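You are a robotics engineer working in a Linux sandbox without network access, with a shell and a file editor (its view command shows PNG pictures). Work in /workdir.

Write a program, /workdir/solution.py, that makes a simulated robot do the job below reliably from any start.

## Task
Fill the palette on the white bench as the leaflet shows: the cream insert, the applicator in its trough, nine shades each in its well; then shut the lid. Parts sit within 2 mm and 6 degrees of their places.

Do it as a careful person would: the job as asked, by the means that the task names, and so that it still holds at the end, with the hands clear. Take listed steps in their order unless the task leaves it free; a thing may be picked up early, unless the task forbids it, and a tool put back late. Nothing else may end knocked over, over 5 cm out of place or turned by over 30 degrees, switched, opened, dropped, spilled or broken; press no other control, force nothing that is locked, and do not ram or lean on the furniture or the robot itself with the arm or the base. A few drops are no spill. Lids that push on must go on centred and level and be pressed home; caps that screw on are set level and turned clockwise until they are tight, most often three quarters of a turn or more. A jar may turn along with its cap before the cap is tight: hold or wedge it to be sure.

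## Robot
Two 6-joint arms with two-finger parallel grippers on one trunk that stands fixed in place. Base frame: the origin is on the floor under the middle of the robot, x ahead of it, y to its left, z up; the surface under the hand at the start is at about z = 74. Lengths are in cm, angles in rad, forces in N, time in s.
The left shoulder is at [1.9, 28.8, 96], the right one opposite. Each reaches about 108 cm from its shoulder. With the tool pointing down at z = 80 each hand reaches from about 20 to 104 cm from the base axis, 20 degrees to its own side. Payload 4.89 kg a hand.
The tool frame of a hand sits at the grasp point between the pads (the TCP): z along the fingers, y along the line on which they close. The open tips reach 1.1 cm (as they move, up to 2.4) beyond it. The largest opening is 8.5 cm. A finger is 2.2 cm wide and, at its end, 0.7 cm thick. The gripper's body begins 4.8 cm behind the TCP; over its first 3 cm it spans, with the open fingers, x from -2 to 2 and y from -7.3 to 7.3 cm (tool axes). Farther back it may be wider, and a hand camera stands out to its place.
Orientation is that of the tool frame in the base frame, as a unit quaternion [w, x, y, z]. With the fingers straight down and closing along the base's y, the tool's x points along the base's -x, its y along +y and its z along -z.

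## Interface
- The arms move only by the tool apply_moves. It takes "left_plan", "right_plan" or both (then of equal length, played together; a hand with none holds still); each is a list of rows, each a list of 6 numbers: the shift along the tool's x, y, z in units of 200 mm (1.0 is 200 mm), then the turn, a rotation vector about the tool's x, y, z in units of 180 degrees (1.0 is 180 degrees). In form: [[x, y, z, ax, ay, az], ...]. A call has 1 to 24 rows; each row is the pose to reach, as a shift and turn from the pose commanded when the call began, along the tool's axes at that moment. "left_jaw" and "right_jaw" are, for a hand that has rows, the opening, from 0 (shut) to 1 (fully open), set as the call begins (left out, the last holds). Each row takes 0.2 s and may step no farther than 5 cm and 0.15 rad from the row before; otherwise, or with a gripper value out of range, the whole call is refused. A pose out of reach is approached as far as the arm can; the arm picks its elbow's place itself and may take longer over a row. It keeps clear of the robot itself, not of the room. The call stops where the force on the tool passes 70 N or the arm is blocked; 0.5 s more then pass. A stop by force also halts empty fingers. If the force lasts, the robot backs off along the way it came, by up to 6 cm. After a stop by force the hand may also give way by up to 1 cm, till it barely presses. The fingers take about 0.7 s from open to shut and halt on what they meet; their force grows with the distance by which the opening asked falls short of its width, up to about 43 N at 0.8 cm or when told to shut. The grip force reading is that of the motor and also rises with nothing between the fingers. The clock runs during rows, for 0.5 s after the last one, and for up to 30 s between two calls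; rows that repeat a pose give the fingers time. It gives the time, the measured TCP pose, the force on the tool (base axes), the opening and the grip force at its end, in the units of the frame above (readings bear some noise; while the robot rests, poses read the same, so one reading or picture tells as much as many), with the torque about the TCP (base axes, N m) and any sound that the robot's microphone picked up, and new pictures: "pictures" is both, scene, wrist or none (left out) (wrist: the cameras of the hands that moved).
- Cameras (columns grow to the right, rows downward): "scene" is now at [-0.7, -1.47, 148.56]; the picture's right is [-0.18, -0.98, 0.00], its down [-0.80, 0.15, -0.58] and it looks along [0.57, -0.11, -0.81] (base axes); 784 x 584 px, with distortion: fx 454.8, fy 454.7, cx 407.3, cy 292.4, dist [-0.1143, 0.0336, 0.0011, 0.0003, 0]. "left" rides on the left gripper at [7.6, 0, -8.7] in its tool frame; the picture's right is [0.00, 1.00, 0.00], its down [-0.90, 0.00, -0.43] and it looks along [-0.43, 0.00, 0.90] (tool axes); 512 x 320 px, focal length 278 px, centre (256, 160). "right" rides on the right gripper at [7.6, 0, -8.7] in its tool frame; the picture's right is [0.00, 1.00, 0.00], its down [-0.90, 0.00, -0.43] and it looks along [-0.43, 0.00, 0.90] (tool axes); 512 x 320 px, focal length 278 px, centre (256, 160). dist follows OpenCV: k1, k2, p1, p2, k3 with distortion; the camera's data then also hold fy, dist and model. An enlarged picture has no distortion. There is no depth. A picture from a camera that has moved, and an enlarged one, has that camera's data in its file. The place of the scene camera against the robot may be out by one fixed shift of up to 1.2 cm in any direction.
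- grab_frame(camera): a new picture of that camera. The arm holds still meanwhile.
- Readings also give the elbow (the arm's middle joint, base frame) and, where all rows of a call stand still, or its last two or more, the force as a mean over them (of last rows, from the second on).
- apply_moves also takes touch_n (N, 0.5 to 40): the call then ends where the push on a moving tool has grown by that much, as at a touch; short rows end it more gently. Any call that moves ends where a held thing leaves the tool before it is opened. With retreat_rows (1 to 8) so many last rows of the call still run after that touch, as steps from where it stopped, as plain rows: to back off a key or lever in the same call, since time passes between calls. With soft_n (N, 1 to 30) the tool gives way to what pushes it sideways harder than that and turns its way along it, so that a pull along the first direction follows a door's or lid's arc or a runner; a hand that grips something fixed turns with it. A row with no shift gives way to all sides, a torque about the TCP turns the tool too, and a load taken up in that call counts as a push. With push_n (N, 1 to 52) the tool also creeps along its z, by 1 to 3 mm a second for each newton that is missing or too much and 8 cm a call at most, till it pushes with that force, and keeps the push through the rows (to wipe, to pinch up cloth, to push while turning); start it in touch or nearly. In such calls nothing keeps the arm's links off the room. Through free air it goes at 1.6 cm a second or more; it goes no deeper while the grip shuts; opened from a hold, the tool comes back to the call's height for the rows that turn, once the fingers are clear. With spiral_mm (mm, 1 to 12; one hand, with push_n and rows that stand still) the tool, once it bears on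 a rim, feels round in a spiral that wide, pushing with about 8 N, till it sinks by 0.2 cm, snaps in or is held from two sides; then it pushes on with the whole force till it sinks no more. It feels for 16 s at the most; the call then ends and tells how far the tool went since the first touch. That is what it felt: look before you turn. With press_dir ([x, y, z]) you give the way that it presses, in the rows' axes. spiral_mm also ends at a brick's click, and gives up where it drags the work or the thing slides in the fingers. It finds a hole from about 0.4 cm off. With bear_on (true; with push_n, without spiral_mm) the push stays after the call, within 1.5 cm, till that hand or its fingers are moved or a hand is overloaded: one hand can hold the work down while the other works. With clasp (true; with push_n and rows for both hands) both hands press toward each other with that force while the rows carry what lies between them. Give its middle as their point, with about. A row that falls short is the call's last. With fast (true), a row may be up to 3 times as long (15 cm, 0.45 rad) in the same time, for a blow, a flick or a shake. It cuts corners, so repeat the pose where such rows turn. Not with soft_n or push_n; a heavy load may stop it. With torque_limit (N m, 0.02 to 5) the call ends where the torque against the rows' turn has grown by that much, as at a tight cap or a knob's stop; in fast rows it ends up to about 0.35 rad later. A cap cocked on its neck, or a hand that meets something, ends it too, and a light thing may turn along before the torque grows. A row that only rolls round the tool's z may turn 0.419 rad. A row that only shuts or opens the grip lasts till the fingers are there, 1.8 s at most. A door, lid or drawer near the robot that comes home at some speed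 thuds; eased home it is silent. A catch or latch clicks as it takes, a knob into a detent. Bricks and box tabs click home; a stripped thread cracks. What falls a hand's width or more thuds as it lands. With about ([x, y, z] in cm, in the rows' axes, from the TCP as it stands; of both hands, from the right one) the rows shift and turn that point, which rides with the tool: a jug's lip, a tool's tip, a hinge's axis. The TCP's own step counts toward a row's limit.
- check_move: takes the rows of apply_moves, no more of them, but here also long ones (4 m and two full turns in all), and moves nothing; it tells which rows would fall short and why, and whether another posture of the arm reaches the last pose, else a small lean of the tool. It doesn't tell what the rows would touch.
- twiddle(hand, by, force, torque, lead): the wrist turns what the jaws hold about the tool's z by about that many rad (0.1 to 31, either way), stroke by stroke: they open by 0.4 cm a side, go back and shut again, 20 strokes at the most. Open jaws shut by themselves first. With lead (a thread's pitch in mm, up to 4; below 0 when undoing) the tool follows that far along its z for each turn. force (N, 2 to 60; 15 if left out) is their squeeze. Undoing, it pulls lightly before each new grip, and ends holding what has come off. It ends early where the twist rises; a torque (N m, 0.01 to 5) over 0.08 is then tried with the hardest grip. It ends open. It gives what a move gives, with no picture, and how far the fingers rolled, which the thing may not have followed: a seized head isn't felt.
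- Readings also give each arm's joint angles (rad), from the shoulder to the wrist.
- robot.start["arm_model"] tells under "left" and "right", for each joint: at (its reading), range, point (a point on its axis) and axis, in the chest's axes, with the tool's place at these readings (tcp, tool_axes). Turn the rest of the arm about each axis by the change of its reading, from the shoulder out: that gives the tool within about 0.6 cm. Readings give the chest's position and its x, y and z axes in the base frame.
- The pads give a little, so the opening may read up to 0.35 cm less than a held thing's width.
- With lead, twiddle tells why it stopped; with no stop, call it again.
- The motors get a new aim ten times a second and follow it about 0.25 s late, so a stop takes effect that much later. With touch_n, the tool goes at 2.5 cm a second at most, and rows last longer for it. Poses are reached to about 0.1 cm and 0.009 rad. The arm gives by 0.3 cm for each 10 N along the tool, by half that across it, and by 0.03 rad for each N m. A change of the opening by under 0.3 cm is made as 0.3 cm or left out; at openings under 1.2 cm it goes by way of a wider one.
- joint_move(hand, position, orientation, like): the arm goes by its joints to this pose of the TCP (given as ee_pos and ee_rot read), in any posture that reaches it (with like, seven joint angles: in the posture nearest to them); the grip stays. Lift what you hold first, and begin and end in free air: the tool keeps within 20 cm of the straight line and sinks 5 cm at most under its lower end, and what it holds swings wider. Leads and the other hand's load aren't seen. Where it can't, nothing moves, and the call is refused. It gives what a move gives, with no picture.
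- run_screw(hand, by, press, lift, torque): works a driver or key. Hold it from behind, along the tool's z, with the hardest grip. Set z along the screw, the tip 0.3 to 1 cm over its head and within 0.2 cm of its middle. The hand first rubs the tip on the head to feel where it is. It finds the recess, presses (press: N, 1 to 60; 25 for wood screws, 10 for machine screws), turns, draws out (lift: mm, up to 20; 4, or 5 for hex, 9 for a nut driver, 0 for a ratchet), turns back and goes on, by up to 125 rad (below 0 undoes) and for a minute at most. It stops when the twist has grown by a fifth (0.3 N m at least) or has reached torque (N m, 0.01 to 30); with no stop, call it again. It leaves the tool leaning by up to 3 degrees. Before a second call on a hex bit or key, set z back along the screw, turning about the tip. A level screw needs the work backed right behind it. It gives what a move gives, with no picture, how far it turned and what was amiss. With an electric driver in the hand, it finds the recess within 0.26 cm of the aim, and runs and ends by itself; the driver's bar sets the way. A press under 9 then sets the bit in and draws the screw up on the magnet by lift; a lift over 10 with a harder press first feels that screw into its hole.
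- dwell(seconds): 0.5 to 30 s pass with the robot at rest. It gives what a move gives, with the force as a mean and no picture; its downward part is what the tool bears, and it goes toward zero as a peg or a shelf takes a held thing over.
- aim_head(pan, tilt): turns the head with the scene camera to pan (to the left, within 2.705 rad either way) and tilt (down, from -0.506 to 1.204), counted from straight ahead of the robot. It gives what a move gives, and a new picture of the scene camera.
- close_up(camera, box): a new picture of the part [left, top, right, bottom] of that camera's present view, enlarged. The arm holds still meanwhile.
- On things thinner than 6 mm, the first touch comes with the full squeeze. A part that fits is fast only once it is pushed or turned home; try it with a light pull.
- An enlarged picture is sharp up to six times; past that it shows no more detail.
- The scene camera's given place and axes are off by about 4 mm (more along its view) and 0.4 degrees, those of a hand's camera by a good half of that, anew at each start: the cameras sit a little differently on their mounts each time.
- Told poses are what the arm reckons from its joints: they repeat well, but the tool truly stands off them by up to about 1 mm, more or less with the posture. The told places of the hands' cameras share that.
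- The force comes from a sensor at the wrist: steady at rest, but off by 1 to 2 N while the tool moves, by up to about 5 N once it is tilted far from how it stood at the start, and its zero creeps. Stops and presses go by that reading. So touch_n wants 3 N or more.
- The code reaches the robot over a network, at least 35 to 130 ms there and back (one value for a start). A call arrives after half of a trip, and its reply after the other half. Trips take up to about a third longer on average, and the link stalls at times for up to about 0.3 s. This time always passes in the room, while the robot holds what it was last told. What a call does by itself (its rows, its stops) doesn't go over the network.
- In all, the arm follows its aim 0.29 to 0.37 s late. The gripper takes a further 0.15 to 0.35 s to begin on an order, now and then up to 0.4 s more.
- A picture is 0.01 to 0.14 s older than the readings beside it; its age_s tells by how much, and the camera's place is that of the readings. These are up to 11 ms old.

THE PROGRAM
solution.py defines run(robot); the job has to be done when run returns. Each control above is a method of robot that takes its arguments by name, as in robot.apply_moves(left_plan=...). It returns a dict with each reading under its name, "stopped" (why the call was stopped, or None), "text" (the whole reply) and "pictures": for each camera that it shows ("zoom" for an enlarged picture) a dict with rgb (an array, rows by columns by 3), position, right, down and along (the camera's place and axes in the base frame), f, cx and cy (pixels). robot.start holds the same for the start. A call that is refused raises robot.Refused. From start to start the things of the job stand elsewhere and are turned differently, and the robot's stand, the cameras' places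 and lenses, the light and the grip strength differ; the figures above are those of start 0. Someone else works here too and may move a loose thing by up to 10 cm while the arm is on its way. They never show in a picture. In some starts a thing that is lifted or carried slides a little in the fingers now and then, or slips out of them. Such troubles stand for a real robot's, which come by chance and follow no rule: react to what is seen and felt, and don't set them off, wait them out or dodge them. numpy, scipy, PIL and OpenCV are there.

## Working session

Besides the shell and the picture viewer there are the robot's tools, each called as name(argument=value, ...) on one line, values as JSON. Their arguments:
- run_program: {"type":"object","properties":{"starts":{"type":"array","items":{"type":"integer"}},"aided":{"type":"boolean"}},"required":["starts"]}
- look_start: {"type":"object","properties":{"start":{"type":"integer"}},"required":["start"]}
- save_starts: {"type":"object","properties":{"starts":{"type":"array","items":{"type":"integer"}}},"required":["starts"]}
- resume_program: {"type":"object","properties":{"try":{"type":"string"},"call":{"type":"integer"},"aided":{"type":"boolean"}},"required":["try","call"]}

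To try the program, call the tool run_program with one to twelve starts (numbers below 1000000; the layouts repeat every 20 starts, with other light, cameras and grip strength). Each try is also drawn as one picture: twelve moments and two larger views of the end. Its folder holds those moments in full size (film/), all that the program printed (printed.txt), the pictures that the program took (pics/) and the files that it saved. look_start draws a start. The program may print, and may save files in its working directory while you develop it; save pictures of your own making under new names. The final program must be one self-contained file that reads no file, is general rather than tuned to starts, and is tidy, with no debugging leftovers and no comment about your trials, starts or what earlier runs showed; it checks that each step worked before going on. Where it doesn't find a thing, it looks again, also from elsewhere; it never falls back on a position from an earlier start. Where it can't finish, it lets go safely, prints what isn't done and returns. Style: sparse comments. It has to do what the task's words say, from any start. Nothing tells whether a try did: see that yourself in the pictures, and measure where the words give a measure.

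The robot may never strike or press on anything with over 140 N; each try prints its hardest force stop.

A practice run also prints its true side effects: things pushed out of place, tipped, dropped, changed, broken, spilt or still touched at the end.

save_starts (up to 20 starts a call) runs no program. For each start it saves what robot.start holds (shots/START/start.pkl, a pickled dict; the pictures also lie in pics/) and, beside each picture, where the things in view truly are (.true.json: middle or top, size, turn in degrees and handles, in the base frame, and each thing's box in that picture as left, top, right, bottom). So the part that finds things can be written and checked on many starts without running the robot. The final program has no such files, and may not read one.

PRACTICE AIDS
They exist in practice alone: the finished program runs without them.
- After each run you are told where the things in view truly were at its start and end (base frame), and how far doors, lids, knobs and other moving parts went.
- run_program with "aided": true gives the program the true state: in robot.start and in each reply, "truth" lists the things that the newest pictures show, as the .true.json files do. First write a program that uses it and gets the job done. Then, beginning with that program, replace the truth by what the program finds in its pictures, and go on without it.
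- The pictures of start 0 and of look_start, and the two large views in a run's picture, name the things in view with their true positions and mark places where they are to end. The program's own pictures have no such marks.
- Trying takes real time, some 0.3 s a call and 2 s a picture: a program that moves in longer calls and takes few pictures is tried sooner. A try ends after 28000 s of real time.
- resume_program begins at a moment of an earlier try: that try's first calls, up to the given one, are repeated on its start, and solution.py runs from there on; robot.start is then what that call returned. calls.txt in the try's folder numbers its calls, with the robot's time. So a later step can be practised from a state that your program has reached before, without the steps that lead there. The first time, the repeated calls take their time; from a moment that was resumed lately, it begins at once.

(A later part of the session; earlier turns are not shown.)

```bash
cd /workdir && cat src/d_debug.py exp/off.py t_hung.py t_shoves.py ed.py chk.py
```

```text
# ======== development only
import pickle, functools, time, traceback
np.set_printoptions(suppress=True, linewidth=200, precision=3)
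LOG = []; TRUE = {}; OUT = open('trace.txt', 'w'); STATE = dict(calls=0, depth=0)
def _f(v):
    if isinstance(v, Pose): return '<%.2f %.2f %.2f y%.1f t%.3f>' % (*v.p, np.degrees(v.yaw), v.tilt)
    if isinstance(v, (Part, Hand)): return v.name
    if isinstance(v, View): return 'V%s' % getattr(v, 'n', '')
    if isinstance(v, (tuple, list)): return '(' + ' '.join(map(_f, v)) + ')'
    if isinstance(v, (float, np.floating)): return '%.2f' % v
    if isinstance(v, np.ndarray): return str(v.round(3)) if v.size < 8 else 'arr'
    if isinstance(v, (Job, Outline)): return ''
    return str(v)
def note(*a):
    print('[%d]' % STATE['calls'] + ' ' * STATE['depth'], *map(_f, a), file=OUT, flush=True)
def _wrap(owner, name, before=False):
    raw = owner.__dict__[name] if isinstance(owner, type) else owner[name]
    static = isinstance(raw, staticmethod); fn = raw.__func__ if static else raw
    def w(*a, **k):
        if before: note('>', name, *a)
        STATE['depth'] += 1
        try: r = fn(*a, **k)
        finally: STATE['depth'] -= 1
        note('<', name, *(() if before else a), '->', r); return r
    if isinstance(owner, type): setattr(owner, name, staticmethod(w) if static else w)
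    else: owner[name] = w
for n in 'fill search look_around sweep survey prepare make_room slide_palette shove_home locate roll_home slide_home swing_lid go_over lies_there turn_over take_over track_down'.split(): _wrap(Job, n, True)
for n in 'measure measure_palette touch_front on_perch grip in_hand find_place check is_seated press_lid route put_in'.split(): _wrap(Job, n)
_wrap(globals(), 'fit'); _wrap(globals(), 'calibrate'); _wrap(Hand, 'feel_to'); _wrap(Part, 'spot')
_init = View.__init__
def _vinit(self, picture, white=None, mount=np.zeros(6), tool=None, boxes=None):
    _init(self, picture, white, mount, tool, boxes); self.n = len(LOG)
    LOG.append(dict(pic=dict(picture, rgb=cv2.imencode('.png', picture['rgb'])[1]), white=white, mount=mount, tool=tool and (tool.p, tool.R), boxes=boxes))
View.__init__ = _vinit
def true_of(part):
    key = {'insert': 'well insert'}.get(part.name, part.name)
    for n, o in TRUE.items():
        if key in n: return o
_ih = Job.in_hand
def _in(self, hand, view, part, held, spread):
    r = _ih(self, hand, view, part, held, spread); o = true_of(part)
    if o and part in PANS and spread is SLID:
        ins = true_of(INSERT); yaw = self.palette.yaw
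        well = Pose.level(ins['centre'], yaw)(WELLS[part.name])
        note('AIM', hand, part, ((np.array(o['centre']) - well) @ hand.pose.R)[:2], 'tips', hand.tips - hand.rim)
    if o: note('TRUE held', part.name, hand.pose.local(np.array(o['centre']) - UP * sum(part.heights) / 2), 'tilt', o['tilt'], 'est', r)
    return r
Job.in_hand = _in
_settle = Hand.settle
def _s(self, goal, *a):
    c = STATE['calls']; _settle(self, goal, *a); note('settle', STATE['calls'] - c, self.pose.change_to(goal))
Hand.settle = _s
_jaw = Hand.set_jaw
def _j(self, w):
    _jaw(self, w); note('jaw', w, '->', self.width, self.grip, 'lift', self.lift, self.pose)
Hand.set_jaw = _j
_take = Hand.pinch
def _t(self, w):
    _take(self, w); note('pinch', w, self.width, self.grip, 'lift', self.lift, self.pose)
Hand.pinch = _t
class Spy:
    def __init__(s, r): s.r = r; s.start = r.start; s.Refused = r.Refused
    def __getattr__(s, n):
        def call(**k):
            r = getattr(s.r, n)(**k); STATE['calls'] += 1
            for o in r.get('truth', []): TRUE[o['name']] = o
            h = [l for l in r.get('text', '').splitlines() if 'heard' in l or 'short' in l]
            if h or (r.get('stopped') and 'touch_n' not in k): note('!!', (r.get('stopped') or '')[:110], *[x[:150] for x in h])
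            return r
        return call
def _errors():
    pal = TRUE['papaya palette']; ins = true_of(INSERT); out = []
    yaw = np.radians(ins['yaw'] + wrap(pal['yaw'] - ins['yaw'], 90) / 2 + 90 * round((pal['yaw'] - ins['yaw']) / 90))
    F = Pose.level(pal['centre'], yaw)
    for part in [INSERT, APPLICATOR] + PANS:
        o = true_of(part); want = [0, TROUGH_Y, 0.1] if part is APPLICATOR else WELLS.get(part.name, 0) + np.array([0, POCKET_Y, 0.3])
        e = F.local(np.array(o['centre'])) - want
        out.append('%s %.2f%s' % (part.name[:4], np.hypot(*e[:2]), '' if abs(e[2]) < 0.05 else ' z%+.1f' % e[2]))
    return ' '.join(out) + ' pal %s %s' % (pal['centre'][:2], pal['yaw'])
def _end(robot):
    r = robot.grab_frame(camera='scene')
    if 'truth' in r:
        for o in r['truth']: TRUE[o['name']] = o
        note('END', _errors())
_sl = Job.shut_lid
def _shut(self):
    if TRUE: note('BEFORE LID', _errors())
    _sl(self)
Job.shut_lid = _shut
_run = run
def run(robot):
    try: _run(Spy(robot))
    except Exception: print(traceback.format_exc()[-900:])
    try: _end(robot)
    except Exception as e: note('END failed', e)
    pickle.dump(LOG, open('views.pkl', 'wb'))

# aim offsets on the first placing of each pan
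_rng = np.random.default_rng(int(time.time()) % 100000); _OFF = {}
_so = Job.stand_over
def _stand(self, hand, part, held, yaw, height):
    r = _so(self, hand, part, held, yaw, height)
    if part in PANS:
        if part not in _OFF:
            a = _rng.uniform(0, 2 * np.pi); _OFF[part] = _rng.uniform(0.2, 0.4) * np.array([np.cos(a), np.sin(a), 0])
            note('OFFSET', part, _OFF[part] @ self.palette.R)
        r = r.moved(_OFF[part])
    return r
Job.stand_over = _stand
_seat = Job.seat
def _seat2(self, hand, part):
    _OFF[part] = np.zeros(3); return _seat(self, hand, part)
Job.seat = _seat2
import pickle,cv2,numpy as np,glob,re,sys
exec(open('src/a_vision.py').read()+open('src/b_hand.py').read())
P=r'<(-?[\d.]+) (-?[\d.]+) (-?[\d.]+) y(-?[\d.]+) t([\d.]+)>'
by={p.name:p for p in PANS}
def pose_of(m): m=np.array(m,float); return Pose.level(m[:3],np.radians(m[3]))
def d(pose,place): o=place.local(pose.p); n=pose.R[:,2]@place.R; return 'off %5.2f %5.2f z%.2f up(%5.2f %5.2f)'%(*o,-n[0],-n[1])
for run in sorted(sum([glob.glob(f'runs/{r}*') for r in sys.argv[1:]],[])):
    L=pickle.load(open(run+'/views.pkl','rb')); T=open(run+'/trace.txt').read().splitlines()
    def V(i):
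        e=L[i]; return View(dict(e['pic'],rgb=cv2.imdecode(e['pic']['rgb'],1)),e['white'],e['mount'],e['tool'] and Pose(*e['tool']),e['boxes'])
    for k,l in enumerate(T):
        if '> shove_home' not in l: continue
        name=l.split('shove_home')[1].split()[1]; part=by[name]
        old,place=[pose_of(m) for m in re.findall(P,l)]
        if not (old.p[2]-place.p[2]<0.165 or 'all' in sys.argv): continue
        fp=[x for x in T[max(0,k-60):k] if 'find_place' in x][-3:]; views=[]
        for x in fp:
            if 'None' in x: continue
            v=V(int(re.search(r' V(\d+)',x).group(1))); f=pose_of(re.findall(P,x)[0]).at_height(place.p[2])
            v.camera=place@f.inverse()@v.camera; views.append(v)
        a=fit(views,part.outline,place,(0.2,0.2,0.3,0.1,0.1,0.05),0.2,0.005)
        hung=[place.nudged([0.3*x,0.3*y,0.2,0.12*y,-0.12*x,0]) if 0 else Pose(place([0.3*x,0.3*y,0.2]),place.R@spin([0.12*y,-0.12*x,0])) for x,y in ((1,0),(-1,0),(0,1),(0,-1))]
        b=max([fit(views,part.outline,g,(0.2,0.2,0.3,0.1,0.1,0.05),0.2,0.005) for g in hung],key=lambda r:r[1])
        print(run[5:],name.ljust(8),d(a[0],place),'%.2f'%a[1],'|',d(b[0],place),'%.2f'%b[1])
import re,glob,sys,numpy as np
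P=r'<(-?[\d.]+) (-?[\d.]+) (-?[\d.]+) y(-?[\d.]+) t([\d.]+)>'
for f in sorted(sum([glob.glob(f'runs/{r}_*/trace.txt') for r in sys.argv[1:]],[])):
    L=open(f).read().splitlines()
    for i,l in enumerate(L):
        if '> shove_home' in l:
            hand,part=l.split('shove_home')[1].split()[:2]
            pose,place=[np.array(m,float) for m in re.findall(P,l)]; lower=l.split()[-1]
            j=next(k for k in range(i,len(L)) if '< shove_home' in L[k])
            lifts=[float(x) for k in range(i,j) for x in re.findall(r'lift (-?[\d.]+)',L[k])]
            yaw=[np.array(m,float) for k in range(i,j) if 'jaw' in L[k] for m in re.findall(P,L[k])]
            nxt=next((k for k in range(j,len(L)) if 'is_seated' in L[k] or '> fill' in L[k] or '< fill' in L[k]),None)
            pl=[np.array(m,float) for k in range(j,nxt) if 'find_place' in L[k] for m in re.findall(P,L[k])]
            d=(np.hypot(*(pl[-1]-place)[:2]),pl[-1][3]-place[3]) if pl else (np.nan,np.nan)
            a=np.radians(place[3]); R=np.array([[np.cos(a),np.sin(a)],[-np.sin(a),np.cos(a)]])
            off=R@(pose-place)[:2]
            cl=int(round((yaw[0][3]-place[3])/90))%2 if yaw else -1
            print(f[5:17],hand[0],part[:5].ljust(5),'off %5.2f %5.2f z%.2f t%.2f'%(*off,pose[2]-place[2],pose[4]),'close','yx?'[cl],'low',lower,'lift',lifts,'| moved %.2f %.1f'%d,L[nxt].split()[-1])
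def sub(p, pairs):
    p='/workdir/src/'+p
    s=open(p).read()
    for a,b in pairs:
        assert s.count(a)==1, (s.count(a), a)
        s=s.replace(a,b)
    open(p,'w').write(s)
import sys, numpy as np
W = [(-3.4,4.45),(0,4.45),(3.4,4.45),(-3.4,1.05),(0,1.05),(3.4,1.05),(-3.4,-2.35),(0,-2.35),(3.4,-2.35)]
want = np.array([(0,1.05)] + W + [(0,-5.75)])
names = 'ins ivo pea lem pin cor mar lil ber coc app'.split()
for line in open(sys.argv[1]):
    start, *v = line.split(); v = np.array(v, float); pal, yaw, pts = v[:2], v[2], v[3:].reshape(-1, 2)
    best = None
    for dy in np.linspace(-.5, .5, 11):
        for dx in (-.05, 0, .05):
            for dz in (-.05, 0, .05):
                a = np.radians(yaw + dy); R = np.array([[np.cos(a), -np.sin(a)], [np.sin(a), np.cos(a)]])
                e = np.hypot(*((pts - pal - [dx, dz]) @ R - want).T)
                if dy == dx == dz == 0 or (abs(dy) < 1e-9 and dx == dz == 0): raw = e
                if best is None or (e ** 2).sum() < (best ** 2).sum(): best = e
    print(start, 'as printed: worst %s %.2f' % (names[raw.argmax()], raw.max()), '| palette pose within its rounding: worst %s %.2f, app %.2f' % (names[best.argmax()], best.max(), best[-1]))
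```

```bash
cd /workdir && ls runs | tail -30 && grep -n -B22 -A3 "< check" runs/068_start178/trace.txt | sed -n 100,175p | cut -c1-200
```

```text
066_start161
066_start162
066_start163
066_start164
066_start165
066_start166
066_start167
066_start168
066_start169
066_start170
066_start171
067_start169
068_start172
068_start173
068_start174
068_start175
068_start177
068_start178
068_start179
068_start181
068_start182
068_start183
068_start189
068_start229
069_start164
069_start166
069_start170
069_start172
069_start175
069_start178
299-[200]   < in_hand  left V57 ivory <0.06 0.01 -1.91 y0.2 t0.058> (0.00 0.06 0.25 0.00 0.02 0.02) -> <0.07 -0.00 -2.01 y0.5 t0.058>
300-[200]   AIM left ivory [-0.076 -0.073] tips 0.08
301-[200]   TRUE held ivory [ 0.008 -0.001 -1.945] tilt 0 est <0.07 -0.00 -2.01 y0.5 t0.058>
302-[200]    < fit (V57)  <64.64 -12.45 75.07 y-46.2 t0.000> (0.15 0.15 0.01 0.00 0.00 0.01) -> (<64.64 -12.43 75.07 y-46.2 t0.000> 1.00)
303-[200]   < find_place  left V57 ivory -> <64.74 -7.63 75.12 y-46.2 t0.000>
304-[201]   jaw 2.68 -> 2.72 0.20 lift -0.20 <64.69 -7.71 77.72 y43.4 t0.004>
305-[201]  < put_in  left ivory <0.06 0.02 -1.88 y-0.1 t0.018> -> None
306-[203]  jaw 3.40 -> 3.40 0.20 lift -0.20 <64.70 -7.74 78.27 y43.4 t0.004>
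307-[211]   < fit (V58)  <64.64 -12.43 75.07 y-46.2 t0.000> (0.15 0.15 0.01 0.00 0.00 0.01) -> (<64.64 -12.42 75.07 y-46.2 t0.000> 1.00)
308-[211]  < find_place  left V58 ivory -> <64.75 -7.62 75.12 y-46.2 t0.000>
309-[211]   < fit (V59)  <64.64 -12.43 75.07 y-46.2 t0.000> (0.15 0.15 0.01 0.00 0.00 0.01) -> (<64.68 -12.41 75.07 y-46.1 t0.000> 1.00)
310-[211]  < find_place  left V59 ivory -> <64.78 -7.60 75.12 y-46.1 t0.000>
311-[211]   < fit (V60)  <64.64 -12.43 75.07 y-46.2 t0.000> (0.15 0.15 0.01 0.00 0.00 0.01) -> (<64.67 -12.44 75.07 y-46.2 t0.000> 1.00)
312-[211]  < find_place  left V60 ivory -> <64.77 -7.63 75.12 y-46.2 t0.000>
313-[211]    < fit (V58 V59 V60)  <64.76 -7.61 75.12 y-46.2 t0.000> (0.20 0.20 0.30 0.10 0.10 0.05) 0.20 0.01 -> (<64.77 -7.69 75.12 y-45.7 t0.008> 1.00)
314-[211]   < measure  ivory (V58 V59 V60) (<64.76 -7.61 75.12 y-46.2 t0.000>) (0.20 0.20 0.30 0.10 0.10 0.05) 0.20 0.01 -> (<64.77 -7.69 75.12 y-45.7 t0.008> 1.00)
315:[211]  < check  left ivory (V58 V59 V60) -> <64.77 -7.69 75.12 y-45.7 t0.008>
316-[211]  < is_seated  left ivory <64.77 -7.69 75.12 y-45.7 t0.008> -> True
317-[211] < fill -> None
318-[211] > fill  peach False
--
345-[230]   AIM right peach [0.067 0.006] tips 0.07
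346-[230]   TRUE held peach [-0.09   0.085 -1.885] tilt 0 est <-0.02 0.11 -1.75 y-0.0 t0.025>
347-[230]    < fit (V66)  <64.67 -12.27 75.02 y-46.3 t0.000> (0.15 0.15 0.01 0.00 0.00 0.01) -> (<64.65 -12.26 75.02 y-46.2 t0.000> 1.00)
348-[230]   < find_place  right V66 peach -> <67.10 -9.91 75.07 y-46.2 t0.000>
349-[231]   settle 1 [ 0.013  0.006 -0.02   0.001  0.002 -0.002]
350-[232]    < fit (V67)  <67.09 -9.92 75.91 y43.9 t0.027> (0.00 0.06 0.25 0.00 0.02 0.02) 0.25 -> (<67.11 -9.94 75.92 y43.9 t0.026> 0.94)
351-[232]   < in_hand  right V67 peach <-0.02 0.11 -1.75 y-0.0 t0.025> (0.00 0.06 0.25 0.00 0.02 0.02) -> <-0.02 0.10 -1.74 y-0.0 t0.024>
352-[232]   AIM right peach [0.067 0.003] tips 0.07
353-[232]   TRUE held peach [-0.068  0.05  -1.785] tilt 0 est <-0.02 0.10 -1.74 y-0.0 t0.024>
354-[232]    < fit (V67)  <64.65 -12.26 75.02 y-46.2 t0.000> (0.15 0.15 0.01 0.00 0.00 0.01) -> (<64.65 -12.26 75.02 y-46.2 t0.000> 1.00)
355-[232]   < find_place  right V67 peach -> <67.10 -9.91 75.07 y-46.2 t0.000>
356-[233]   jaw 2.68 -> 2.68 0.10 lift 0.10 <67.18 -9.99 77.66 y43.9 t0.002>
357-[233]  < put_in  right peach <-0.02 0.12 -1.83 y0.0 t0.012> -> None
358-[235]  jaw 3.40 -> 3.40 0.00 lift -0.20 <67.18 -9.98 78.19 y43.9 t0.002>
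359-[243]   < fit (V68)  <64.65 -12.26 75.02 y-46.2 t0.000> (0.15 0.15 0.01 0.00 0.00 0.01) -> (<64.68 -12.25 75.03 y-46.3 t0.000> 1.00)
360-[243]  < find_place  right V68 peach -> <67.14 -9.90 75.08 y-46.3 t0.000>
361-[243]   < fit (V69)  <64.65 -12.26 75.02 y-46.2 t0.000> (0.15 0.15 0.01 0.00 0.00 0.01) -> (<64.67 -12.26 75.03 y-46.3 t0.000> 1.00)
362-[243]  < find_place  right V69 peach -> <67.13 -9.91 75.08 y-46.3 t0.000>
363-[243]   < fit (V70)  <64.65 -12.26 75.02 y-46.2 t0.000> (0.15 0.15 0.01 0.00 0.00 0.01) -> (<64.67 -12.27 75.03 y-46.4 t0.000> 1.00)
364-[243]  < find_place  right V70 peach -> <67.13 -9.92 75.08 y-46.4 t0.000>
365-[243]    < fit (V68 V69 V70)  <67.13 -9.91 75.07 y-46.4 t0.000> (0.20 0.20 0.30 0.10 0.10 0.05) 0.20 0.01 -> (<67.18 -9.93 75.10 y-46.4 t0.003> 1.00)
366-[243]   < measure  peach (V68 V69 V70) (<67.13 -9.91 75.07 y-46.4 t0.000>) (0.20 0.20 0.30 0.10 0.10 0.05) 0.20 0.01 -> (<67.18 -9.93 75.10 y-46.4 t0.003> 1.00)
367:[243]  < check  right peach (V68 V69 V70) -> <67.18 -9.93 75.10 y-46.4 t0.003>
368-[243]  < is_seated  right peach <67.18 -9.93 75.10 y-46.4 t0.003> -> True
369-[243] < fill -> None
370-[243] > fill  lemon False
--
390-[255]   TRUE held lemon [-0.015  0.046 -1.855] tilt 0 est <0.06 0.10 -1.74 y-0.3 t0.019>
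391-[255]    < fit (V74)  <64.67 -12.26 75.02 y-46.4 t0.000> (0.15 0.15 0.01 0.00 0.00 0.01) -> (<64.65 -12.25 75.02 y-46.4 t0.000> 1.00)
392-[255]   < find_place  right V74 lemon -> <69.46 -12.36 75.07 y-46.4 t0.000>
393-[259]   < feel_to right <69.51 -12.50 77.64 y43.9 t0.004> 0.15 -> False
394-[261]   settle 2 [ 0.019 -0.008 -0.008  0.    -0.004  0.001]
395-[262]    < fit (V76)  <69.43 -12.38 75.91 y43.6 t0.015> (0.00 0.06 0.25 0.00 0.02 0.02) 0.25 -> (<69.44 -12.39 75.89 y43.7 t0.017> 0.94)
396-[262]   < in_hand  right V76 lemon <0.06 0.10 -1.74 y-0.3 t0.019> (0.00 0.06 0.25 0.00 0.02 0.02) -> <0.06 0.09 -1.76 y-0.3 t0.021>
397-[262]   AIM right lemon [0.002 0.015] tips 0.06
398-[262]   TRUE held lemon [-0.049  0.028 -1.875] tilt 0 est <0.06 0.09 -1.76 y-0.3 t0.021>
399-[262]    < fit (V76)  <64.65 -12.25 75.02 y-46.4 t0.000> (0.15 0.15 0.01 0.00 0.00 0.01) -> (<64.64 -12.25 75.02 y-46.4 t0.000> 1.00)
400-[262]   < find_place  right V76 lemon -> <69.45 -12.36 75.07 y-46.4 t0.000>
401-[263]   jaw 2.68 -> 2.72 0.20 lift 2.30 <69.48 -12.49 77.74 y43.9 t0.008>
402-[263]  < put_in  right lemon <0.06 0.10 -1.81 y-0.5 t0.012> -> None
403-[265]  jaw 3.40 -> 3.40 0.00 lift 0.10 <69.45 -12.48 78.24 y43.9 t0.007>
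404-[273]   < fit (V77)  <64.64 -12.25 75.02 y-46.4 t0.000> (0.15 0.15 0.01 0.00 0.00 0.01) -> (<64.71 -12.29 75.02 y-46.4 t0.000> 0.93)
405-[273]  < find_place  right V77 lemon -> <69.51 -12.41 75.07 y-46.4 t0.000>
406-[273]   < fit (V78)  <64.64 -12.25 75.02 y-46.4 t0.000> (0.15 0.15 0.01 0.00 0.00 0.01) -> (<64.70 -12.29 75.02 y-46.4 t0.000> 0.93)
407-[273]  < find_place  right V78 lemon -> <69.51 -12.40 75.08 y-46.4 t0.000>
408-[273]   < fit (V79)  <64.64 -12.25 75.02 y-46.4 t0.000> (0.15 0.15 0.01 0.00 0.00 0.01) -> (<64.72 -12.31 75.02 y-46.4 t0.000> 0.93)
409-[273]  < find_place  right V79 lemon -> <69.53 -12.42 75.07 y-46.4 t0.000>
410-[273]    < fit (V77 V78 V79)  <69.52 -12.41 75.07 y-46.4 t0.000> (0.20 0.20 0.30 0.10 0.10 0.05) 0.20 0.01 -> (<69.39 -12.32 75.20 y-45.4 t0.127> 0.85)
411-[273]   < measure  lemon (V77 V78 V79) (<69.52 -12.41 75.07 y-46.4 t0.000>) (0.20 0.20 0.30 0.10 0.10 0.05) 0.20 0.01 -> (<69.39 -12.32 75.20 y-45.4 t0.127> 0.85)
412:[273]  < check  right lemon (V77 V78 V79) -> <69.39 -12.32 75.20 y-45.4 t0.127>
413-[273]  < is_seated  right lemon <69.39 -12.32 75.20 y-45.4 t0.127> -> False
414-[273]  > shove_home  right lemon <69.39 -12.32 75.20 y-45.4 t0.127> <69.52 -12.41 75.07 y-46.4 t0.000> 0.00
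415-[276]    < fit (V80)  <64.71 -12.30 75.02 y-46.4 t0.000> (0.15 0.15 0.01 0.00 0.00 0.01) -> (<64.71 -12.31 75.02 y-46.7 t0.000> 1.00)
416-[276]   < find_place  right V80 lemon -> <69.51 -12.45 75.07 y-46.7 t0.000>
417-[283]   settle 7 [ 0.01  -0.022 -0.045  0.002  0.003  0.001]
```

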